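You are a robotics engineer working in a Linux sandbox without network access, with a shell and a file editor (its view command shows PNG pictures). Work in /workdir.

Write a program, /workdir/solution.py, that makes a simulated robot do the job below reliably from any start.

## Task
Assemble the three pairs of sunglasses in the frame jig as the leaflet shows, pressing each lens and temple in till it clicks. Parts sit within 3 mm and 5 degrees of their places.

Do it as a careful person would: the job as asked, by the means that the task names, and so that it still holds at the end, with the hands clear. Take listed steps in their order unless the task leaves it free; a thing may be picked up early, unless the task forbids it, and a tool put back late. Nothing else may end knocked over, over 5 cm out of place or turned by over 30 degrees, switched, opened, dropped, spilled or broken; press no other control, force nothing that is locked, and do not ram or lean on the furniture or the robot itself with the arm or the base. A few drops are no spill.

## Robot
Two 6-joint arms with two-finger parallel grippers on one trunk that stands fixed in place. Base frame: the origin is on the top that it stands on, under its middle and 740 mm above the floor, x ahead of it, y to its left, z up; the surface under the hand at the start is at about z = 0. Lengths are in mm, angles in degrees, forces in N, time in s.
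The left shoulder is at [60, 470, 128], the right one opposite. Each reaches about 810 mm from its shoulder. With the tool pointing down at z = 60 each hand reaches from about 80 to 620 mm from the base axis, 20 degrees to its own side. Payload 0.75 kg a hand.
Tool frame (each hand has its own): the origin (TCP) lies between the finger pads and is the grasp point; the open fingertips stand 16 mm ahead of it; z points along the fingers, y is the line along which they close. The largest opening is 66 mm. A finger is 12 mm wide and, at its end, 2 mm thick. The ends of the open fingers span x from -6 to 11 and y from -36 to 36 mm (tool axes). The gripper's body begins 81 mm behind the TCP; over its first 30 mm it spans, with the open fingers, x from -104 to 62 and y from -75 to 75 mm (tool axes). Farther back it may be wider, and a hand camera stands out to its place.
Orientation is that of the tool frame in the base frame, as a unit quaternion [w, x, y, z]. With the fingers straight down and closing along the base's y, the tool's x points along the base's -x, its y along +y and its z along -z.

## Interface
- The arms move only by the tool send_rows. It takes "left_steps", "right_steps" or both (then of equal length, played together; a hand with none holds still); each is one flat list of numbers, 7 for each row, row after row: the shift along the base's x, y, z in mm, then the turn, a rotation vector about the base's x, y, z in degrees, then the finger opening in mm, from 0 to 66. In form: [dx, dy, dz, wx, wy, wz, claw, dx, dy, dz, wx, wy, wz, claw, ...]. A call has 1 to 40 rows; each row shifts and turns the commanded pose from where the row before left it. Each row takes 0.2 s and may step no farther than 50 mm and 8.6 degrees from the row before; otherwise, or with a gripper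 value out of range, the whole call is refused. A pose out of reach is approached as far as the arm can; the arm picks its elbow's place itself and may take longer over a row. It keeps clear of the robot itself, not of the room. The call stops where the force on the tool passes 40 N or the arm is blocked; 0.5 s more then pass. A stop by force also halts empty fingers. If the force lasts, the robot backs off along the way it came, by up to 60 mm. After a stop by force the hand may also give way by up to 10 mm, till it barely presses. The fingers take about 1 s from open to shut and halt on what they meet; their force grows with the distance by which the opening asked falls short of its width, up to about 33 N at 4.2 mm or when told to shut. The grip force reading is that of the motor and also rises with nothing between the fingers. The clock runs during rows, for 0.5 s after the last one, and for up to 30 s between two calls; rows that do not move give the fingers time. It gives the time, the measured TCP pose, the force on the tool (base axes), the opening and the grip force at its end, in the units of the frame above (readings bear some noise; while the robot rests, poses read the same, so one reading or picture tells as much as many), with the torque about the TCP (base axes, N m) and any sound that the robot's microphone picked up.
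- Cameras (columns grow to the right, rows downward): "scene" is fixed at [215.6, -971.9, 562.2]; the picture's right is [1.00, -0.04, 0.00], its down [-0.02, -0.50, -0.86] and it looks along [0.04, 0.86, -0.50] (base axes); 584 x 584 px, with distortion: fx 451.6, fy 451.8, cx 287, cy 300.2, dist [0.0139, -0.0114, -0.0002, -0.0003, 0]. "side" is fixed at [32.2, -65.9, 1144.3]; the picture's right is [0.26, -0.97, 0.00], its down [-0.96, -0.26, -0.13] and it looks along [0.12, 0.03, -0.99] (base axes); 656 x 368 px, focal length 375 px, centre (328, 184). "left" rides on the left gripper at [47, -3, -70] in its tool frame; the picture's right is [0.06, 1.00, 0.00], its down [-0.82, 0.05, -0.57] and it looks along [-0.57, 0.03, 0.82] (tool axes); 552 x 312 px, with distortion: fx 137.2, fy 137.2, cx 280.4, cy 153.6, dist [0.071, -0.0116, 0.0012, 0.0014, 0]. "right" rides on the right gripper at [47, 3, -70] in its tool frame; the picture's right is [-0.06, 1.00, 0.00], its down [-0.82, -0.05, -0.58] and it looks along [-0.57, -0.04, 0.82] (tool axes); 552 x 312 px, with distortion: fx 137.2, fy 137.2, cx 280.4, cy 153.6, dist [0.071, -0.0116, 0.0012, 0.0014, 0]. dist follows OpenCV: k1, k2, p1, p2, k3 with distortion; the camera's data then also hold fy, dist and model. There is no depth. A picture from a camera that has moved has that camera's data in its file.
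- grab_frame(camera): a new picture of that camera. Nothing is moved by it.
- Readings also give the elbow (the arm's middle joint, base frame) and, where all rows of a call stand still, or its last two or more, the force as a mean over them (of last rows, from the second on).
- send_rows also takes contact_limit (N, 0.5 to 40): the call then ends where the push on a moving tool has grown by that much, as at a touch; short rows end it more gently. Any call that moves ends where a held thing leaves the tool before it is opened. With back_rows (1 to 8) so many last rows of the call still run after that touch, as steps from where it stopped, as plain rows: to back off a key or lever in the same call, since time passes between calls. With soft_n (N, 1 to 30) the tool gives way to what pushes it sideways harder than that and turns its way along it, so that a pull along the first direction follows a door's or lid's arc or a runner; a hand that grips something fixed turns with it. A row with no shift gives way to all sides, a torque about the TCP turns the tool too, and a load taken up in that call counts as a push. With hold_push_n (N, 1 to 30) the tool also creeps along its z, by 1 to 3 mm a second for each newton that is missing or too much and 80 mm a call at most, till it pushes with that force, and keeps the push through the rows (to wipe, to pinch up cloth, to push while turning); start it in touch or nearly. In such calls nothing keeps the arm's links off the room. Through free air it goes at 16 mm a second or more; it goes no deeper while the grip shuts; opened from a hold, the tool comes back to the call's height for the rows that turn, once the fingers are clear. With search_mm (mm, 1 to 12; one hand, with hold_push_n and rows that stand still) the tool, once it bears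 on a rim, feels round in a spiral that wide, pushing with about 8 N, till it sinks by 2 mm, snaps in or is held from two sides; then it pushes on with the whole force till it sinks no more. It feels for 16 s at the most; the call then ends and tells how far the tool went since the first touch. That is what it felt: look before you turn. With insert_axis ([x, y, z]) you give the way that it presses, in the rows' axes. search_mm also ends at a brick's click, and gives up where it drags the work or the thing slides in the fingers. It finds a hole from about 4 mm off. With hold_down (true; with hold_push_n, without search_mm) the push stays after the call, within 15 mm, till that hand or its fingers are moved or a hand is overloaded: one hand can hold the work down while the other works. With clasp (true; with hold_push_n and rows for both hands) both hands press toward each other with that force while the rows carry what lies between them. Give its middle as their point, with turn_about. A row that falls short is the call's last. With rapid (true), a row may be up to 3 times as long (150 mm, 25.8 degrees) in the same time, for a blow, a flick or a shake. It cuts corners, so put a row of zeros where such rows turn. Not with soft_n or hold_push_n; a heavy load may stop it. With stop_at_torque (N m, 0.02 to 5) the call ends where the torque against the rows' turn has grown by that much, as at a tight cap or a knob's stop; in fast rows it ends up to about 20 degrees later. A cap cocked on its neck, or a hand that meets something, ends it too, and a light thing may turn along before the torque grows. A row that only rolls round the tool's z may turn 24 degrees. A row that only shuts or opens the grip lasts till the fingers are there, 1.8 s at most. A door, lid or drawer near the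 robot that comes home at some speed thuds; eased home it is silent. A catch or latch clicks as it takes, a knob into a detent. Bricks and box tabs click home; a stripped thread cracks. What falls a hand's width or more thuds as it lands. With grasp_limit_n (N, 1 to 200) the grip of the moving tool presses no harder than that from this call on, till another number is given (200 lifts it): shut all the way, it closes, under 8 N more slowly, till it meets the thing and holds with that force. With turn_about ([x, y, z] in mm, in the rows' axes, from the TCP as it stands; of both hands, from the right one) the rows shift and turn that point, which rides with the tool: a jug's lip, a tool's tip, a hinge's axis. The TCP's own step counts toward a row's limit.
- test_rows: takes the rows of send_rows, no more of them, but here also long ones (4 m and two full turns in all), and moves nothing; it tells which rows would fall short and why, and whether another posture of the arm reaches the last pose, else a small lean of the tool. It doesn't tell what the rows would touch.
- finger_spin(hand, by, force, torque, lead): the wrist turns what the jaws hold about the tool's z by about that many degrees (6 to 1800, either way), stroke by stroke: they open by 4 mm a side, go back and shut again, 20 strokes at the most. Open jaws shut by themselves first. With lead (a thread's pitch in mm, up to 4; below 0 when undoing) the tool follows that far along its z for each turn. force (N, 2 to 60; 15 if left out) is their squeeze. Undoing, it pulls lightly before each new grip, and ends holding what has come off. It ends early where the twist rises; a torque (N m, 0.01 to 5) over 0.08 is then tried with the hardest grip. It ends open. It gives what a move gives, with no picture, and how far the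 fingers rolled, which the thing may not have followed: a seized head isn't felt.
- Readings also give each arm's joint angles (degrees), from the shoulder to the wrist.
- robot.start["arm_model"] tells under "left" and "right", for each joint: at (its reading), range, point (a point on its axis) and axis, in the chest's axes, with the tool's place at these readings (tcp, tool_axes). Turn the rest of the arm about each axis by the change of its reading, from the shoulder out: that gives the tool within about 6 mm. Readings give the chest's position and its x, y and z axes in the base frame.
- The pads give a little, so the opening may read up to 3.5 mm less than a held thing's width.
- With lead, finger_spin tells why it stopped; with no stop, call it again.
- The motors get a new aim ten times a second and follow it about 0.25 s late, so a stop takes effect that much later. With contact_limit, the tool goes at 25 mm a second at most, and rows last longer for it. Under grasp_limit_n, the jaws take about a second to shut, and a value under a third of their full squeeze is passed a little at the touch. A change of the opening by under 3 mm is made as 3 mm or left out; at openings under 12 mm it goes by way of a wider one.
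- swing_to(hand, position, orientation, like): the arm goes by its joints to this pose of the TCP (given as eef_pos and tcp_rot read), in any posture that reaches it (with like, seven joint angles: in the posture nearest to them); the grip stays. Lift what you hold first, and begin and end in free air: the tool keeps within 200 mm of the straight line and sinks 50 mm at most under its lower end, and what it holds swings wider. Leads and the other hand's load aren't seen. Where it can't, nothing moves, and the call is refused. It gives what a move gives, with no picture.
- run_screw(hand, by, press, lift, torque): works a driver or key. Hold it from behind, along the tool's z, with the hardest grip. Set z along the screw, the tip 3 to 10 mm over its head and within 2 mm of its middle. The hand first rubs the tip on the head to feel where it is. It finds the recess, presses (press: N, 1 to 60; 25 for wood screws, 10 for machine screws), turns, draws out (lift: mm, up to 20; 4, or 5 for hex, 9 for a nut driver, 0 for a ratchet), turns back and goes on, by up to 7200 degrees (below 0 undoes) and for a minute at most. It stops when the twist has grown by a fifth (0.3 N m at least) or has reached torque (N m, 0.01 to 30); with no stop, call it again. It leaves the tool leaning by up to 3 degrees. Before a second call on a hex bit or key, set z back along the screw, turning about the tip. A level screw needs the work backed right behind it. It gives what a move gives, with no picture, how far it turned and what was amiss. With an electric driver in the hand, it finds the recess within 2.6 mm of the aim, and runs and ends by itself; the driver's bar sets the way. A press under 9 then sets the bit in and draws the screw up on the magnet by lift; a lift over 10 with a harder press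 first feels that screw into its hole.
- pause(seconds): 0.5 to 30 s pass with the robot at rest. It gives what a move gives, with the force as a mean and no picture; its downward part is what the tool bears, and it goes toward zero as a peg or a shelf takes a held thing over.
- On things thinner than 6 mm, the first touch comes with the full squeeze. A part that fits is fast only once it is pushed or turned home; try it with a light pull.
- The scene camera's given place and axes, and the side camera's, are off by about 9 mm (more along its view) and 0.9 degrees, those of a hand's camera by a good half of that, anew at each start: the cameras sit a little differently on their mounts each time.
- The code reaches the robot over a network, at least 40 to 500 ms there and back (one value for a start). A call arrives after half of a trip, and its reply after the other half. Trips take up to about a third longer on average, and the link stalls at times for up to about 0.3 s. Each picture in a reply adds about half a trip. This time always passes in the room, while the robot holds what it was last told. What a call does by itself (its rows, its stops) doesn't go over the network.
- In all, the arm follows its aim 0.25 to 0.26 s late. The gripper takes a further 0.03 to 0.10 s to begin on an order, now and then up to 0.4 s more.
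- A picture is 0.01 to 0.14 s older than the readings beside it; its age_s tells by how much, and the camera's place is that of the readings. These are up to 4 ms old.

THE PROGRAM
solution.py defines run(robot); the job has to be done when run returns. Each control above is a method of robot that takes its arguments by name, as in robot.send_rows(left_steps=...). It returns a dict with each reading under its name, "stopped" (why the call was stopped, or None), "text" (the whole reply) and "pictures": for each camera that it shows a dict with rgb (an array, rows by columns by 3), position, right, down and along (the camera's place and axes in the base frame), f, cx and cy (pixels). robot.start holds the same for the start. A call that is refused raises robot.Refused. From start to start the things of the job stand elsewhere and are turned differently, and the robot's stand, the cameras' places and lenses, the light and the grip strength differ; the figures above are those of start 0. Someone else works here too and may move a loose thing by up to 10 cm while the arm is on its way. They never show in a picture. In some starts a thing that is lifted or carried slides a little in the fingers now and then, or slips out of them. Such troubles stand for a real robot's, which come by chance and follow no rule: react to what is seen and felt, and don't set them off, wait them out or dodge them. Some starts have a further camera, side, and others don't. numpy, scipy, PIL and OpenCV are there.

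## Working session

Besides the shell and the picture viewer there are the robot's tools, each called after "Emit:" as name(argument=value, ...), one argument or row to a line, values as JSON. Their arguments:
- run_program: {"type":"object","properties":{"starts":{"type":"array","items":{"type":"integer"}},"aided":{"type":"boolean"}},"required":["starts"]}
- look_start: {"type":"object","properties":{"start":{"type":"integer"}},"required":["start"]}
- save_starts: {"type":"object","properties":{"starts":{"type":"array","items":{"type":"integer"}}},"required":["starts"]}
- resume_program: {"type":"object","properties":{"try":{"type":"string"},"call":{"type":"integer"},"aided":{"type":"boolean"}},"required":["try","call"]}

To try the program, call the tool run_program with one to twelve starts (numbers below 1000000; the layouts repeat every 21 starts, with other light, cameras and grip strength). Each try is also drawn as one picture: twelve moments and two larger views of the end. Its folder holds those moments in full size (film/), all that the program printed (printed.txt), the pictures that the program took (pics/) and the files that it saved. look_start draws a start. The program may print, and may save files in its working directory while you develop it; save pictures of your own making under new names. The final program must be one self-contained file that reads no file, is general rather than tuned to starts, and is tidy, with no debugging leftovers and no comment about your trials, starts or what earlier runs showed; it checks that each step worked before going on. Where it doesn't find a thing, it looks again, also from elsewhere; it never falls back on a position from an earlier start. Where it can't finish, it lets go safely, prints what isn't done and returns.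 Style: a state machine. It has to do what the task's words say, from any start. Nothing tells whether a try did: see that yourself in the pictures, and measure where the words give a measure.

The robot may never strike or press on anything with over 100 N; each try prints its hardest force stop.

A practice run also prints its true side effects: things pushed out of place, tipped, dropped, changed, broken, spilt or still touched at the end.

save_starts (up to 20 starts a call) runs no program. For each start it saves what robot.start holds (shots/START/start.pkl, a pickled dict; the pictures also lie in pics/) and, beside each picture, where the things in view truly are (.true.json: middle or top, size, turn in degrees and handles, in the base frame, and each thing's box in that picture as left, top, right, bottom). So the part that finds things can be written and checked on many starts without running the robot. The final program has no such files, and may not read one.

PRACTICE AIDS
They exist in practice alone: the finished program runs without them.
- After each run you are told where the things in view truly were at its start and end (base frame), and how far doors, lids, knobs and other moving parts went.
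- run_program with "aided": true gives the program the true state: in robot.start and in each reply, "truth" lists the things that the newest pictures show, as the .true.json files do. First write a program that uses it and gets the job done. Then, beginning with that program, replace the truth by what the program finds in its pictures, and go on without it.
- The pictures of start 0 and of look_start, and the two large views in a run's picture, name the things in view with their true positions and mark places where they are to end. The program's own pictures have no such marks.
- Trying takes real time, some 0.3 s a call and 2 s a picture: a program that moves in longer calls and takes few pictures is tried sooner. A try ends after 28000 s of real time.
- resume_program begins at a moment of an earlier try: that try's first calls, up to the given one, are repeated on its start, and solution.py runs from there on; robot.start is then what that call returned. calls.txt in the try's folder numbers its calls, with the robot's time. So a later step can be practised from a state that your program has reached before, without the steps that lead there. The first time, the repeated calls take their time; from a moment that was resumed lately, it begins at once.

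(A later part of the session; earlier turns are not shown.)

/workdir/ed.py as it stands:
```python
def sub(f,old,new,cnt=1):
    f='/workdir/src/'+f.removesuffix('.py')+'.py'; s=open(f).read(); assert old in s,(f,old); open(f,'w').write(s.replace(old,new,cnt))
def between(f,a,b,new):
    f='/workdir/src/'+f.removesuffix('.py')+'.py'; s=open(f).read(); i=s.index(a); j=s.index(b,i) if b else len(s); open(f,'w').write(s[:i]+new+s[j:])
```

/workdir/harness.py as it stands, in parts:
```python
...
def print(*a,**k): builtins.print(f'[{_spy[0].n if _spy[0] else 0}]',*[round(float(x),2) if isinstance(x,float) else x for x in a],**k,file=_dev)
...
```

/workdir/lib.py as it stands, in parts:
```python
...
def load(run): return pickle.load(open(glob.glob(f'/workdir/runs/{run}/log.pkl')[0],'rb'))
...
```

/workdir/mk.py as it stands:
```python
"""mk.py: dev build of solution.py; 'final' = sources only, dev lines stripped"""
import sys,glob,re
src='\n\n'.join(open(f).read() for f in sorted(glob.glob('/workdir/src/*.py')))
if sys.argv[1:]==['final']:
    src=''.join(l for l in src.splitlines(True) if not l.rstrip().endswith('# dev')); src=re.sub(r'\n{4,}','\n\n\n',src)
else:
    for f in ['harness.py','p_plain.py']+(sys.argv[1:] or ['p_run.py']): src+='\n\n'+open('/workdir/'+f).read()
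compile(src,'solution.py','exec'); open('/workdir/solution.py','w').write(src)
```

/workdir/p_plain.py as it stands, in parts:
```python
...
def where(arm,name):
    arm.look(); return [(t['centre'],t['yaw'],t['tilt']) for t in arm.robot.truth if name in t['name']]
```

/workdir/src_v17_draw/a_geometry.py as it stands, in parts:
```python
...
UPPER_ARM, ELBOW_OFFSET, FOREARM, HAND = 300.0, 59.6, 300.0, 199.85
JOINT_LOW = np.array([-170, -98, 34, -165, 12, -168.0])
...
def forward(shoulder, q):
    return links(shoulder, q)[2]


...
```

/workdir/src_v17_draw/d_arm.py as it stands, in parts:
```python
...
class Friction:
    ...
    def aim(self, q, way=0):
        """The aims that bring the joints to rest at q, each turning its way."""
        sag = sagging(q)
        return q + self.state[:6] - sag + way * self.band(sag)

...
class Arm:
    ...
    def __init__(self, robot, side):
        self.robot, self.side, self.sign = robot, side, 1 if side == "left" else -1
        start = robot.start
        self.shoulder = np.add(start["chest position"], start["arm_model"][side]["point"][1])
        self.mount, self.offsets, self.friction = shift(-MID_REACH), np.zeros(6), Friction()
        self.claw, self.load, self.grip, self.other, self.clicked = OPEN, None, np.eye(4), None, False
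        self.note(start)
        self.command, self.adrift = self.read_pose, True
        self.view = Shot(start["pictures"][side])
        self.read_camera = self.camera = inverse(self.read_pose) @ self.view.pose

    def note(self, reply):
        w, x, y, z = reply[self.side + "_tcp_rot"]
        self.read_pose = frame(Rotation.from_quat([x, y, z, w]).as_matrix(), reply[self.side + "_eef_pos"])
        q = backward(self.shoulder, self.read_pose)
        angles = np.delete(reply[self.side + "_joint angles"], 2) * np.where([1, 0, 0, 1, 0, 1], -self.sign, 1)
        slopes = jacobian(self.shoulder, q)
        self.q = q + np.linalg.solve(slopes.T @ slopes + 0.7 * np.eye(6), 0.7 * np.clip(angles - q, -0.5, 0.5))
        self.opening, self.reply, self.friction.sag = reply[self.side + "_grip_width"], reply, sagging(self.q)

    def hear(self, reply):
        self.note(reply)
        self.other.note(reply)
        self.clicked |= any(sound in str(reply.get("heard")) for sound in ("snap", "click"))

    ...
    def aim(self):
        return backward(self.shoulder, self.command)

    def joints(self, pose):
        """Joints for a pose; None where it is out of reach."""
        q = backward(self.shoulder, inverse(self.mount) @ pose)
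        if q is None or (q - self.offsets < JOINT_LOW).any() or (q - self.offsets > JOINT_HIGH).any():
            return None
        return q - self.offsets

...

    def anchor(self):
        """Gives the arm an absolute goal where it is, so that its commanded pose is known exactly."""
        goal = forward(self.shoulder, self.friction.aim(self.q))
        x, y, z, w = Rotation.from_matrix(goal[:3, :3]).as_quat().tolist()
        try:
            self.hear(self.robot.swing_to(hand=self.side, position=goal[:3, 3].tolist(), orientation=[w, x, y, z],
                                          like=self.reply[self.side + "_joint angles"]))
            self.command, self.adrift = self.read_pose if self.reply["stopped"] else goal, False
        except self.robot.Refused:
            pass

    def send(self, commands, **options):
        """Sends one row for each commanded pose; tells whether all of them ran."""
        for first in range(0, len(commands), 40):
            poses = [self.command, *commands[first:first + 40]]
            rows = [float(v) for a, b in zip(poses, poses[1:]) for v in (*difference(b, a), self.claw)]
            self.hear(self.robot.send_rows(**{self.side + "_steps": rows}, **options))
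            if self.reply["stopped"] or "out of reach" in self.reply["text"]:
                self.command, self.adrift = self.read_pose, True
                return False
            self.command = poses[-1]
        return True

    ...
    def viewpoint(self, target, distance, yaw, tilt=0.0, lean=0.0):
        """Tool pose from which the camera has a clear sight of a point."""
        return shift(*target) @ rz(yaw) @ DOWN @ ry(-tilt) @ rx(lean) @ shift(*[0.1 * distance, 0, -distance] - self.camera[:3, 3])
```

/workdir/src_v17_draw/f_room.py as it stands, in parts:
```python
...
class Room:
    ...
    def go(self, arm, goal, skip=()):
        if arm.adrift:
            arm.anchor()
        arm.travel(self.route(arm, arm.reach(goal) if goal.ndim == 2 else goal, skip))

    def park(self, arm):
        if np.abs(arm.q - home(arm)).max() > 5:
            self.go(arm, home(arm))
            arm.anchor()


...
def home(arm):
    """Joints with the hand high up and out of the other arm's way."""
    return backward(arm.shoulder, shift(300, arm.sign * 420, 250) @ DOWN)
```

```bash
cd /workdir; cp -r src src_v18b; python - <<'E'
from ed import *
sub('d_arm','''        angles = np.delete(reply[self.side + "_joint angles"], 2) * np.where([1, 0, 0, 1, 0, 1], -self.sign, 1)
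''','''        angles = np.delete(reply[self.side + "_joint angles"], 2) * self.senses
''')
sub('d_arm','''        self.shoulder = np.add(start["chest position"], start["arm_model"][side]["point"][1])
''','''        self.shoulder = np.add(start["chest position"], start["arm_model"][side]["point"][1])
        self.senses = np.where([1, 0, 0, 1, 0, 1], -self.sign, 1)
''')
between('d_arm','    def anchor(self):','    def send(self','''    def anchor(self):
        """Gives the arm an absolute goal where it is, so that its commanded pose is known exactly.

        A stretched arm also bends its elbow, since rows could take that through to the wrong side.
        """
        q = self.q + max(JOINT_LOW[2] - 5 - self.q[2], 0) * np.array([0, -0.75, 1.5, 0, -0.75, 0])
        goal = forward(self.shoulder, self.friction.aim(q))
        x, y, z, w = Rotation.from_matrix(goal[:3, :3]).as_quat().tolist()
        try:
            self.hear(self.robot.swing_to(hand=self.side, position=goal[:3, 3].tolist(), orientation=[w, x, y, z],
                                          like=np.insert(q * self.senses, 2, 0).tolist()))
            self.command, self.adrift = (self.read_pose, True) if self.reply["stopped"] else (goal, False)
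        except self.robot.Refused:
            pass

''')
E
cat > hook.py <<'E'
def _exp(state,job=job,robot=robot):
    room=job.room; arm=room.arms[0]
    def rep(tag): builtins.print(tag,arm.reply['left_joint angles'],'F',arm.reply['left_force'],arm.reply['left_eef_pos'],(arm.reply['stopped'] or '')[:90])
    rep('start'); arm.anchor(); rep('anchored'); arm.anchor(); rep('anchored')
    room.arms[1].anchor(); room.park(arm.other)
    q=arm.joints(arm.viewpoint((0,0,0),330,-60,12))
    try: room.go(arm,q)
    except Setback as e: pass
    rep('fast')
globals()['EXPERIMENT']=_exp
E
python mk.py; cat p_plain.py; cat src/c_vision.py | head -120
```

```text
def to_plain(o,memo=None):
    memo={} if memo is None else memo
    if id(o) in memo: return memo[id(o)]
    if type(o).__name__=='Spy': return '<robot>'
    if isinstance(o,np.ndarray) and o.ndim==3 and o.shape[2]==3 and o.shape[1]>500: return {'<rgb>':o.astype(np.uint8)}
    if type(o).__name__ in globals() and hasattr(o,'__dict__') and not callable(o):
        d=memo[id(o)]={'<class>':type(o).__name__}
        for k,v in o.__dict__.items(): d[k]=to_plain({a:b for a,b in v.items() if a!='pictures'} if k=='reply' else v,memo)
        return d
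    if isinstance(o,list): return [to_plain(v,memo) for v in o]
    if isinstance(o,tuple): return tuple(to_plain(v,memo) for v in o)
    if isinstance(o,dict): return {k:to_plain(v,memo) for k,v in o.items()}
    return o
def from_plain(o,robot,memo=None):
    memo={} if memo is None else memo
    if id(o) in memo: return memo[id(o)]
    if isinstance(o,str) and o=='<robot>': return robot
    if isinstance(o,dict) and '<rgb>' in o: return np.float32(o['<rgb>'])
    if isinstance(o,dict) and '<class>' in o:
        c=globals()[o['<class>']]; x=memo[id(o)]=c.__new__(c)
        for k,v in o.items():
            if k!='<class>': setattr(x,k,from_plain(v,robot,memo))
        return x
    if isinstance(o,list): return [from_plain(v,robot,memo) for v in o]
    if isinstance(o,tuple): return tuple(from_plain(v,robot,memo) for v in o)
    if isinstance(o,dict): return {k:from_plain(v,robot,memo) for k,v in o.items()}
    return o
def restore_commands(job,run,n):
    for a in job.room.arms:
        for e in pickle.load(open(f'/workdir/runs/{run}/log.pkl','rb')):
            if e['n']>n: break
            kw,r=e['kw'],e['r']
            if e['kind']=='swing_to' and kw['hand']==a.side:
                w,x,y,z=kw['orientation']; a.command=frame(Rotation.from_quat([x,y,z,w]).as_matrix(),kw['position'])
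            if a.side+'_steps' in kw:
                for row in np.reshape(kw[a.side+'_steps'],(-1,7)): a.command=nudged(a.command,row[:6]); a.claw=row[6]
                if r['stopped']:
                    w,x,y,z=r[a.side+'_tcp_rot']; a.command=frame(Rotation.from_quat([x,y,z,w]).as_matrix(),r[a.side+'_eef_pos'])
        a.adrift=False
    job.robot.n=n
def where(arm,name):
    arm.look(); return [(t['centre'],t['yaw'],t['tilt']) for t in arm.robot.truth if name in t['name']]
# ---------------------------------------------------------------- pictures

def whole(image):
    """Mask of all of a picture but its border."""
    return np.pad(np.ones((image.shape[0] - 4, image.shape[1] - 4), np.uint8), 2)


class Shot:
    """A picture with its lens and the camera's pose.

    free marks the pixels that may be used; surface holds the height of the fixture that a pixel shows.
    """

    def __init__(self, picture):
        self.rgb = np.asarray(picture["rgb"], np.float32)
        self.focal = np.array([picture["f"], picture.get("fy", picture["f"])])
        self.centre = np.array([picture["cx"], picture["cy"]])
        self.distortion = np.array(picture.get("dist", np.zeros(5)), float)
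        u, _, v = np.linalg.svd(np.array([picture[k] for k in ("right", "down", "along")]).T)
        self.pose = frame(u @ v, picture["position"])
        self.free, self.surface = whole(self.rgb), None

    def flat(self, points):
        """Points on the ideal picture plane at distance 1."""
        local = (points - self.pose[:3, 3]) @ self.pose[:3, :3]
        return local[..., :2] / np.maximum(local[..., 2:], 1.0)

    def bend(self, flat):
        k1, k2, p1, p2, k3 = self.distortion
        x, y = np.clip(flat[..., 0], -30, 30), np.clip(flat[..., 1], -30, 30)
        r2 = np.minimum(x * x + y * y, 5.0)
        gain = 1 + r2 * (k1 + r2 * (k2 + r2 * k3))
        bent = np.stack([x * gain + 2 * p1 * x * y + p2 * (r2 + 2 * x * x),
                         y * gain + 2 * p2 * x * y + p1 * (r2 + 2 * y * y)], -1)
        return bent * self.focal + self.centre

    def pixels(self, points):
        return self.bend(self.flat(points))

    def sample(self, pixels, image=None):
        """Values at a two-dimensional array of pixels."""
        image = self.rgb if image is None else image
        return cv2.remap(image, pixels.astype(np.float32), None, cv2.INTER_LINEAR)

    def sees(self, pixels, heights):
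        """Whether things at some heights can be seen at pixels."""
        column = np.clip(np.rint(pixels[..., 0]), 0, self.free.shape[1] - 1).astype(int)
        row = np.clip(np.rint(pixels[..., 1]), 0, self.free.shape[0] - 1).astype(int)
        return (self.free[row, column] > 0) & (self.surface is None or self.surface[row, column] < heights + 6)

    def shows(self, points):
        return self.sees(self.pixels(points), points[..., 2])

    def cover(self, pieces, pose, margin=0):
        """Mask of the pixels that convex pieces cover."""
        mask = np.zeros_like(self.free)
        steps = np.linspace(0, 1, 4, endpoint=False)[:, None]
        for piece in pieces:
            corners = carry(pose, piece)
            if ((corners - self.pose[:3, 3]) @ self.pose[:3, 2]).max() < 1:
                continue
            hull = cv2.convexHull(np.clip(self.flat(corners), -30, 30).astype(np.float32))[:, 0]
            rim = hull[:, None] + steps * (np.roll(hull, -1, 0) - hull)[:, None]
            cv2.fillPoly(mask, [np.rint(self.bend(rim.reshape(-1, 2))).astype(np.int32)], 1)
        return cv2.dilate(mask, np.ones((2 * margin + 1,) * 2, np.uint8))


def greenness(rgb):
    return rgb[..., 1] - 0.65 * rgb[..., 0] - 0.35 * rgb[..., 2]


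def is_mat(rgb):
    return greenness(rgb) > 0.2 * rgb[..., 1] + 4


# ---------------------------------------------------------------- fitting models to pictures

def outline_edges(shot, pieces, corners, spacing):
    """Places on the outline of a union of convex pieces: two corners each and the first one's share."""
    flat = (np.clip(shot.flat(corners), -4, 4) * shot.focal).astype(np.float32)
    low = flat.min(0) - 3
    canvas = np.zeros(np.ceil(2 * (flat.max(0) + 3 - low))[::-1].astype(int), np.uint8)
    starts, ends, first = [], [], 0
    for piece in pieces:
        hull = first + cv2.convexHull(flat[first:first + len(piece)], returnPoints=False)[:, 0]
        cv2.fillConvexPoly(canvas, np.rint(32 * (flat[hull] - low)).astype(np.int32), 1, shift=4)
        starts.append(hull)
        ends.append(np.roll(hull, -1))
        first += len(piece)
    starts, ends = np.concatenate(starts), np.concatenate(ends)
    marks = np.cumsum(norm(flat[ends] - flat[starts])) / spacing
    places = np.arange(0.5, marks[-1])
    edge = np.searchsorted(marks, places)
    share = ((marks[edge] - places) / np.diff(marks, prepend=0)[edge])[:, None]
    a, b = starts[edge], ends[edge]
    along = unit(flat[b] - flat[a])
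    beside = share * flat[a] + (1 - share) * flat[b] + 1.3 * along[:, ::-1] * [1, -1]
    column, row = np.rint(2 * (beside - low)).astype(int).T
    keep = (canvas[row, column] == 0) & (np.abs(flat[np.c_[a, b]]).max((1, 2)) < 3.9 * shot.focal[0])
    return a[keep], b[keep], share[keep]


def silhouette(shot, pieces, pose, spacing=3.0):
    """Points on the outline of a union of convex pieces, with tangents that run clockwise."""
    corners = carry(pose, np.concatenate(pieces))
    a, b, share = outline_edges(shot, pieces, corners, spacing)
    return share * corners[a] + (1 - share) * corners[b], unit(corners[b] - corners[a])


def search_lines(shot, points, tangents, kind, reach):
    """Candidate edges on short lines across an outline: their offsets (pixels) and strengths.

    Kinds: a "dark" or a faintly "tinted" thing on any ground, a "pale" thing on the mat, a thin printed "line".
    """
    pixels = shot.pixels(points)
    slopes = np.stack([shot.pixels(points + 0.1 * axis) - pixels for axis in np.eye(3)], -1) * 10
    along = unit(np.einsum("nij,nj->ni", slopes, tangents))
    across = along[:, ::-1] * [1, -1]
    keep = shot.sees(pixels + 2 * across, points[:, 2]) & shot.sees(pixels - 2 * across, points[:, 2])
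    points, pixels, slopes, along, across = (a[keep] for a in (points, pixels, slopes, along, across))
```

Emit:
run_program(
  starts=[319],
)

```text
start 319: the program ran to its end; ended at 10 s after 7 calls; force stops 3, the hardest at 40 N; side effects: none; picture: runs/070_start319/film.png
truly, at the start (base frame, mm): black sunglass front middle [331.0, 19.0, 18.0], turned -156.0 degrees; brown sunglass front middle [352.0, 169.0, 23.0], turned 139.0 degrees; red sunglass front middle [112.0, 248.0, 15.0], turned 152.0 degrees; green left-hand lens middle [430.0, -143.0, 25.0], turned -90.0 degrees; green right-hand lens middle [430.0, -217.0, 25.0], turned -90.0 degrees; orange left-hand lens middle [278.0, -143.0, 25.0], turned -90.0 degrees; orange right-hand lens middle [278.0, -217.0, 25.0], turned -90.0 degrees; grey left-hand lens middle [354.0, -143.0, 25.0], turned -90.0 degrees; grey right-hand lens middle [354.0, -217.0, 25.0], turned -90.0 degrees; black left-hand plug-in temple middle [547.0, -368.0, 4.0], turned 100.0 degrees; black right-hand plug-in temple middle [346.0, -448.0, 3.0], turned -85.0 degrees; brown left-hand plug-in temple middle [129.0, -111.0, 4.0], turned -60.0 degrees; brown right-hand plug-in temple middle [209.0, -317.0, 3.0], turned -45.0 degrees; red left-hand plug-in temple middle [111.0, -290.0, 4.0], turned 72.0 degrees; red right-hand plug-in temple middle [192.0, -365.0, 3.0], turned 150.0 degrees; lens rest middle [355.0, -180.0, 12.0], turned -90.0 degrees
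truly, at the end (base frame, mm): black sunglass front middle [331.0, 19.0, 18.0], turned -156.0 degrees; brown sunglass front middle [352.0, 169.0, 23.0], turned 139.0 degrees; red sunglass front middle [112.0, 248.0, 15.0], turned 152.0 degrees; green left-hand lens middle [430.0, -143.0, 25.0], turned -90.0 degrees; green right-hand lens middle [430.0, -217.0, 25.0], turned -90.0 degrees; orange left-hand lens middle [278.0, -143.0, 25.0], turned -90.0 degrees; orange right-hand lens middle [278.0, -217.0, 25.0], turned -90.0 degrees; grey left-hand lens middle [354.0, -143.0, 25.0], turned -90.0 degrees; grey right-hand lens middle [354.0, -217.0, 25.0], turned -90.0 degrees; black left-hand plug-in temple middle [547.0, -368.0, 4.0], turned 100.0 degrees; black right-hand plug-in temple middle [346.0, -448.0, 3.0], turned -85.0 degrees; brown left-hand plug-in temple middle [129.0, -111.0, 4.0], turned -60.0 degrees; brown right-hand plug-in temple middle [209.0, -317.0, 3.0], turned -45.0 degrees; red left-hand plug-in temple middle [111.0, -290.0, 4.0], turned 72.0 degrees; red right-hand plug-in temple middle [192.0, -365.0, 3.0], turned 150.0 degrees; acrylic mirror middle [305.0, -638.0, 75.0], turned 0.0 degrees
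start [64.5, 51.2, 0.0, 11.2, 0.0, 118.7, 64.3] F [-0.6, -0.1, -1.2] [290.1, -11.1, 209.1] 
anchored [64.5, 54.4, 0.0, 5.9, -0.1, 123.6, 64.2] F [4.5, -11.9, 6.9] [287.2, -4.1, 203.6] stopped (left hand): the force on the tool passed its limit at 40 N (the readings are from
anchored [64.4, 55.3, 0.0, 5.2, -0.1, 126.2, 64.2] F [11.3, -24.3, 14.4] [283.9, 2.7, 199.3] stopped (left hand): the force on the tool passed its limit at 40 N (the readings are from
fast [62.2, 54.3, 0.0, 6.5, 0.0, 126.5, 42.0] F [4.9, -11.2, 6.4] [300.3, 14.8, 203.3] stopped in row 5 (left hand): the force on the tool passed its limit at 40 N (the readings
filled 0 setbacks 0 t 9.7
```

Emit:
save_starts(
  starts=[312,318,319],
)

```text
shots/312: start.pkl, pics/000_scene.true.json, pics/000_right.true.json, pics/000_left.true.json, pics/000_side.true.json
shots/318: start.pkl, pics/000_scene.true.json, pics/000_right.true.json, pics/000_left.true.json, pics/000_side.true.json
shots/319: start.pkl, pics/000_scene.true.json, pics/000_right.true.json, pics/000_left.true.json, pics/000_side.true.json
```

```bash
cd /workdir; cp final_066.py solution.py
```

```text
(no output)
```

```bash
cd /workdir; python - <<'E'
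from lib import *
s=pickle.load(open('shots/319/start.pkl','rb')); m=s['arm_model']['left']; print(m['range'],m['at']); print(np.degrees(np.arctan2(ELBOW_OFFSET,UPPER_ARM)),ELBOW_OFFSET,UPPER_ARM,FOREARM)
L=load('070_start319')
for e in L[:2]: print(e['kind'],e['kw'],e['r']['t'],e['r']['text'][-400:])
E
cat > hook.py <<'E'
def _exp(state,job=job,robot=robot):
    room=job.room; arm=room.arms[0]
    def rep(tag): builtins.print(tag,arm.reply['t'],arm.reply['left_joint angles'],'F',arm.reply['left_force'],arm.reply['left_eef_pos'],(arm.reply['stopped'] or '')[:90])
    rep('start')
    for q in (arm.q+70*np.array([0,-.7,1,0,-.3,0]), home(arm)):
        goal=forward(arm.shoulder,q); x,y,z,w=Rotation.from_matrix(goal[:3,:3]).as_quat().tolist()
        try: arm.hear(robot.swing_to(hand='left',position=goal[:3,3].tolist(),orientation=[w,x,y,z],like=np.insert(q*arm.senses,2,0).tolist()))
        except robot.Refused as e: builtins.print(e)
        rep(q.round())
globals()['EXPERIMENT']=_exp
E
python mk.py
```

```text
[[-175.0, 175.0], [-104.0, 70.0], [0.0, 0.0], [2.0, 178.0], [-175.0, 175.0], [-105.0, 126.0], [-175.0, 175.0]] [64.46, 51.17, 0.0, 11.23, -0.03, 118.65, 64.29]
11.236457546980587 59.6 300.0 300.0
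swing_to {'hand': 'left', 'position': [282.9331088913566, 3.906252629755874, 217.86490527715088], 'orientation': [0.002981414419400466, 0.001123331968184646, 0.9999788901400233, -0.0056629115900104976], 'like': [64.44880705490257, 37.86468646301719, 0.0, 37.82916020786972, -0.028312219537154303, 105.44105144199695, 64.31230098816455]} 1.7 ipper_force: 0.0
right_joint angles: [10.0, -11.5, 0.0, 89.7, 0.1, 102.3, 9.8]
right_elbow: [57.8, -469.8, 434.0]
chest position: [-0.0, 0.0, 128.0]
chest axes: [[1.0, 0.0, 0.0], [0.0, 1.0, 0.0], [0.0, 0.0, 1.0]]
stops so far: 1, the hardest at 40 N
stopped (left hand): the force on the tool passed its limit at 40 N (the readings are from after the stop); the commanded pose is now the measured one
swing_to {'hand': 'left', 'position': [281.2355849840468, 8.436084206510497, 213.4751818127661], 'orientation': [-0.007037990768688826, 0.0013919003057298602, 0.9998320740983883, 0.016862766783474894], 'like': [64.4334611076058, 39.43616246973848, 0.0, 35.91494557761287, -0.1144833242525124, 108.59900786967444, 64.23911981289191]} 3.3 ipper_force: 0.1
right_joint angles: [10.0, -11.6, 0.0, 89.8, 0.1, 102.2, 9.8]
right_elbow: [57.8, -469.8, 434.0]
chest position: [-0.0, 0.0, 128.0]
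chest axes: [[1.0, 0.0, 0.0], [0.0, 1.0, 0.0], [0.0, 0.0, 1.0]]
stops so far: 2, the hardest at 40 N
stopped (left hand): the force on the tool passed its limit at 40 N (the readings are from after the stop); the commanded pose is now the measured one
```

Emit:
run_program(
  starts=[319],
)

```text
start 319: the program ran to its end; ended at 4 s after 2 calls; force stops 0; side effects: none; picture: runs/072_start319/film.png
truly, at the start (base frame, mm): black sunglass front middle [331.0, 19.0, 18.0], turned -156.0 degrees; brown sunglass front middle [352.0, 169.0, 23.0], turned 139.0 degrees; red sunglass front middle [112.0, 248.0, 15.0], turned 152.0 degrees; green left-hand lens middle [430.0, -143.0, 25.0], turned -90.0 degrees; green right-hand lens middle [430.0, -217.0, 25.0], turned -90.0 degrees; orange left-hand lens middle [278.0, -143.0, 25.0], turned -90.0 degrees; orange right-hand lens middle [278.0, -217.0, 25.0], turned -90.0 degrees; grey left-hand lens middle [354.0, -143.0, 25.0], turned -90.0 degrees; grey right-hand lens middle [354.0, -217.0, 25.0], turned -90.0 degrees; black left-hand plug-in temple middle [547.0, -368.0, 4.0], turned 100.0 degrees; black right-hand plug-in temple middle [346.0, -448.0, 3.0], turned -85.0 degrees; brown left-hand plug-in temple middle [129.0, -111.0, 4.0], turned -60.0 degrees; brown right-hand plug-in temple middle [209.0, -317.0, 3.0], turned -45.0 degrees; red left-hand plug-in temple middle [111.0, -290.0, 4.0], turned 72.0 degrees; red right-hand plug-in temple middle [192.0, -365.0, 3.0], turned 150.0 degrees; lens rest middle [355.0, -180.0, 12.0], turned -90.0 degrees
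truly, at the end (base frame, mm): black sunglass front middle [331.0, 19.0, 18.0], turned -156.0 degrees; brown sunglass front middle [352.0, 169.0, 23.0], turned 139.0 degrees; red sunglass front middle [112.0, 248.0, 15.0], turned 152.0 degrees; green left-hand lens middle [430.0, -143.0, 25.0], turned -90.0 degrees; green right-hand lens middle [430.0, -217.0, 25.0], turned -90.0 degrees; orange left-hand lens middle [278.0, -143.0, 25.0], turned -90.0 degrees; orange right-hand lens middle [278.0, -217.0, 25.0], turned -90.0 degrees; grey left-hand lens middle [354.0, -143.0, 25.0], turned -90.0 degrees; grey right-hand lens middle [354.0, -217.0, 25.0], turned -90.0 degrees; black left-hand plug-in temple middle [547.0, -368.0, 4.0], turned 100.0 degrees; black right-hand plug-in temple middle [346.0, -448.0, 3.0], turned -85.0 degrees; brown left-hand plug-in temple middle [129.0, -111.0, 4.0], turned -60.0 degrees; brown right-hand plug-in temple middle [209.0, -317.0, 3.0], turned -45.0 degrees; red left-hand plug-in temple middle [111.0, -290.0, 4.0], turned 72.0 degrees; red right-hand plug-in temple middle [192.0, -365.0, 3.0], turned 150.0 degrees; new felt wheel middle [305.0, 540.0, 10.0], turned -90.0 degrees
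start 0.0 [64.5, 51.2, 0.0, 11.2, 0.0, 118.7, 64.3] F [-0.6, -0.1, -1.2] [290.1, -11.1, 209.1] 
[-64.   2.  81.   0.  98. -64.] 2.2 [64.3, 3.9, 0.0, 81.4, 0.0, 97.7, 64.3] F [3.6, -9.8, 4.6] [219.8, 138.4, 248.4] 
[-12. -21. 107.   0.  94. -12.] 4.2 [12.0, -19.9, 0.0, 107.2, 0.0, 94.5, 12.2] F [6.2, -1.9, 3.2] [301.9, 418.4, 244.9] 
filled 0 setbacks 0 t 4.2
```

```bash
cd /workdir; cp final_066.py solution.py
```

```text
(no output)
```

```bash
cd /workdir; sed -n 135,250p src/c_vision.py; grep -n -A32 "^def examine" src/g_finding.py; grep -n -A12 "^def without(" src/g_finding.py;  grep -n -A10 "^def fit_part" src/*.py | cut -d- -f3-
```

```text
        if kind == "tinted":
            signal = np.maximum(signal, (green[:, 7:-1] - green[:, 1:-7]) / (0.13 * np.maximum(green[:, 8:], 0) + 1.5) * on_mat)
        if kind != "pale":
            signal += (light[:, 5:-3] - light[:, 3:-5]) / (0.1 * light[:, 8:] + 3) * ~on_mat
    before, middle, after = signal[:, :-2], signal[:, 1:-1], signal[:, 2:]
    peak = (middle > before) & (middle >= after) & (middle > 0.4) & shot.sees(lines[:, 5:-5], points[:, 2:])
    fine = 0.25 * (after - before) / np.maximum(2 * middle - before - after, 1e-6)
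    strength = np.where(peak, middle**2 / (middle**2 + 1), 0)
    return points, np.einsum("ni,nij->nj", across, slopes), offsets[5:-5] + peak * fine, strength


class Model:
    """A rigid thing: convex pieces with an outline of some kind, and printed lines."""

    def __init__(self, pieces, kind="dark", lines=None, spacing=3.0):
        self.pieces, self.kind, self.lines, self.spacing = pieces, kind, lines, spacing

    def observe(self, shot, pose, reach):
        """Groups of search lines, each with whether its outline may look swollen by blur."""
        outline = silhouette(shot, self.pieces, pose, self.spacing)
        groups = [(search_lines(shot, *outline, self.kind, reach), 1.0)]
        if self.lines is not None:
            points, tangents = carry(pose, self.lines[0]), self.lines[1] @ pose[:3, :3].T
            groups.append((search_lines(shot, points, tangents, "line", reach), 0.0))
        return [(*group, swells) for group, swells in groups if group is not None]


class Fit:
    def __init__(self, pose, score=0.0, count=0, certainty=np.zeros((6, 6))):
        self.pose, self.score, self.count, self.certainty = pose, score, count, certainty


def fit(observe, pose, prior, widths=(4, 2, 1, 0.7), centre=None):
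    """Pose at which a model's outline lies on the pictures' edges, drawn towards a prior.

    observe(pose, reach) gives the groups of search lines; widths (pixels) go from coarse to fine.
    The score is the share of the outline that found an edge.
    """
    centre = pose if centre is None else centre
    result = Fit(pose)
    for width in widths:
        groups = observe(pose, np.ceil(2.2 * width + 0.4))
        if sum(len(group[0]) for group in groups) < 8:
            return Fit(pose)
        points, slopes, offsets, strength = (np.concatenate([g[k] for g in groups]) for k in range(4))
        swelling = np.concatenate([np.tile(g[4] * row, (len(g[0]), 1))
                                   for g, row in zip(groups, np.eye(len(groups)))])
        jacobian = np.c_[slopes, np.radians(np.cross(points - pose[:3, 3], slopes)), swelling]
        pull = np.eye(jacobian.shape[1]) * 30
        pull[:6, :6] = prior
        goal = np.r_[difference(centre, pose), np.zeros(len(groups))]
        step = np.zeros(len(goal))
        for _ in range(5):
            near = strength * np.exp(-0.5 * ((offsets - (jacobian @ step)[:, None]) / width) ** 2)
            total = near.sum(1)
            target = (near * offsets).sum(1) / (total + 1e-9)
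            found = total / (total + 0.15)
            weighted = jacobian.T * (found / width**2)
            normal = weighted @ jacobian
            step = np.linalg.solve(normal + pull, weighted @ target + pull @ goal)
        pose = nudged(pose, step)
        result = Fit(pose, float(np.minimum(found / 0.8, 1).mean()), len(points), normal[:6, :6])
    return result


# ---------------------------------------------------------------- searching in views from above

class Chart:
    """A level grid of cells on which pictures are laid out as if seen from straight above."""

    def __init__(self, xs, ys, cell):
        self.cell = cell
        self.grid = np.stack(np.meshgrid(np.arange(*xs, cell), np.arange(*ys, cell), indexing="ij"), -1)

    def points(self, height):
        return np.dstack([self.grid, np.full(self.grid.shape[:2], height)])

    def view(self, shot, height, image=None):
        """The picture's values at the cells, and which cells it shows."""
        pixels = shot.pixels(self.points(height))
        return shot.sample(pixels, image), shot.sees(pixels, height)

    def sweep(self, layers, stamps, yaws):
        """Best score and its yaw at each cell; each layer has a stamp of points and weights."""
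        best, best_yaw = np.full(self.grid.shape[:2], -np.inf), np.zeros(self.grid.shape[:2])
        for yaw in yaws:
            total = 0
            for layer, (points, weights) in zip(layers, stamps):
                cells = np.rint(points @ rz(yaw)[:2, :2].T / self.cell).astype(int)
                reach = np.abs(cells).max(0)
                kernel = np.zeros(2 * reach + 1, np.float32)
                np.add.at(kernel, tuple((cells + reach).T), weights)
                total = total + cv2.filter2D(np.float32(layer), -1, kernel, borderType=cv2.BORDER_CONSTANT)
            best, best_yaw = np.maximum(best, total), np.where(total > best, yaw, best_yaw)
        return best, best_yaw

    def peaks(self, score, yaw, count, apart):
        """The highest peaks, each as its score and a pose on the mat."""
        size = 2 * int(apart / self.cell) + 1
        rows, columns = np.nonzero(score >= cv2.dilate(score, np.ones((size, size), np.uint8)))
        order = np.argsort(-score[rows, columns])[:count]
        return [(score[r, c], shift(*self.grid[r, c]) @ rz(yaw[r, c])) for r, c in zip(rows[order], columns[order])]


def edge_stamp(corners, band):
    """Stamp of a rectangle: plus just inside its edges, minus just outside."""
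    low, high = corners[:, :2].min(0), corners[:, :2].max(0)
    points = box(*[np.arange(a - band, b + band, 1.5) for a, b in zip(low, high)], [0])[:, :2]
    depth = np.minimum(points - low, high - points).min(1)
    rim = np.abs(depth) < band
    return points[rim], np.sign(depth[rim]) / rim.sum()


def paleness(rgb):
    """1 on the white and grey fixtures, -1 on the mat, 0 on the rest."""
    mat = is_mat(rgb)
186:def examine(part, shots, floor):
187-    """Fits a part to pictures of the place where it is thought to lie."""
188-    coarse, match = seek(part, shots, shift(*part.middle), np.array([6, 6, 6, 7, 7, 5.0]), floor)
189-    found = fit_part(part, shots, coarse, information(4, 4, 4, 5, 5, 5), (2, 1.5, 1, 0.7))
190-    if part.kind == "lens":
191-        flat = shift(*found.pose[:2, 3], floor(carry(found.pose, part.spine)).max()) @ rz(heading(found.pose[:3, 0]))
192-        flat = fit_part(part, shots, flat, information(4, 4, 0.5, 0.5, 0.5, 5))
193-        found = flat if flat.score > found.score - 0.06 else found
194-    part.pose = found.pose
195-    part.quality = found.score * match - 0.015 * max((part.points[:, 2] - floor(part.points)).min() - 10, 0)
196-    return part
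197-
198-
199-def leftness(part, shots):
200-    """By how much the left one of a pair fits the pictures better than the right one."""
201-    return sum(each.side * fit_part(each, shots, each.pose, information(4, 4, 4, 5, 5, 5), (2, 1, 0.7, 0.5, 0.5)).score
202-               for each in (part, twin(part)))
203-
204-
205-def spot(shape, shots, floor, area=WORKPLACE, count=10):
206-    """Whatever in the pictures looks like a given part, the likeliest first."""
207-    kind, chart, heights = shape.kind, Chart(*area, 2.0), (3, 12, 22, 36)
208-    images = [cues(shot, max(shot.pose[2, 3], 100), shape) for shot in shots]
209-    layers = [[cv2.GaussianBlur(blend(chart, shots, height, [image[..., k].copy() for image in images]), None, 0.8)
210-               for k in range(2 if kind == "temple" else 1)] for height in heights]
211-    spotted = []
212-    for rest in [lying(shape.side, 1), lying(shape.side, -1)] if kind == "temple" else [np.eye(4)]:
213-        stamps = [(carry(rest, shape.stamp[0])[weights != 0, :2], weights[weights != 0]) for weights in shape.stamp[1].T]
214-        peaks = [(score, shift(z=height - 3) @ pose) for height, layer in zip(heights, layers)
215-                 for score, pose in chart.peaks(*chart.sweep(layer, stamps, np.arange(0, 360, 5)), count, 10)]
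216-        tried = []
217-        for score, pose in sorted(peaks, key=lambda peak: -peak[0]):
218-            if score > 0.25 and all(norm(difference(pose, other) * [1, 1, 0, 0, 0, 1]) > 18 for other in tried):
102:def without(shots, parts, margin=1):
103-    """The pictures with some parts masked out."""
104-    shots = [copy.copy(shot) for shot in shots]
105-    for shot, part in itertools.product(shots, parts):
106-        shot.free = shot.free & 1 - shot.cover(part.model.pieces, part.pose, margin)
107-    return shots
108-
109-
110-def without_flanks(shots, fixtures):
111-    """The pictures with the fixtures' shaded flanks, which look like temples, masked out."""
112-    shots = without(shots, [])
113-    for shot, (pose, pieces) in itertools.product(shots, fixtures.values()):
114-        for piece in pieces:
src/g_finding.py:149:def fit_part(part, shots, pose, prior, widths=(3, 2, 1, 0.7)):
    return fit(lambda at, reach: [g for shot in shots for g in part.model.observe(shot, at, reach)], pose, prior, widths)


def lying(side, face):
    """Pose of a temple that lies along x on level ground; face is 1 where its left face is on top."""
    return shift(-70, 0, 2.5) @ ry(90) @ rz(90 * face) @ rz(-10 * side)


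def redness(part, shots):
    """How much redder than the mat a part is, glare left out."""
```

```bash
cd /workdir; ls -d runs/0[56]*/dev.txt | cut -d/ -f2 | cut -d_ -f1 | uniq -c | tr '\n' ' '; cat > t106.py <<'E'
import glob,re,collections,sys
top=collections.Counter(); tries=collections.Counter(); bad=[]
for f in sorted(glob.glob('runs/0[56]*/dev.txt')):
    st=None; F=[]; n=0
    for l in open(f):
        m=re.match(r'\[(\d+)\] ([A-Z_]+) t',l)
        if m:
            if st=='PLUG_IN':
                if F and F[-1][1]: top[F[-1][0]]+=1; tries[n]+=1
                if sum(x[0]==30 and not x[1] for x in F): bad.append((f[5:-8],m[1],sum(x[0]==30 for x in F),F[-1][1]))
            st=m[2]; F=[]; n=0
        elif st=='PLUG_IN':
            w=l.split()
            if len(w)>2 and w[1]=='F': F.append((int(w[2]),w[-1]=='True'))
            if len(w)>2 and w[1]=='plug': n+=1
print(sorted(top.items())); print(sorted(tries.items())); print(bad)
E
python t106.py
```

```text
      1 050       1 051      10 052      10 053       1 054       1 055      10 056      12 057      12 059       8 060       8 061      10 062       8 063       1 064       1 065       1 069 [(6, 1), (9, 4), (12, 41), (15, 104), (18, 31), (21, 4)]
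[(1, 78), (2, 60), (3, 29), (4, 8), (5, 9), (6, 1)]
[('052_start86', '1095', 3, False), ('052_start91', '1398', 9, False), ('052_start91', '1632', 4, False)]
```

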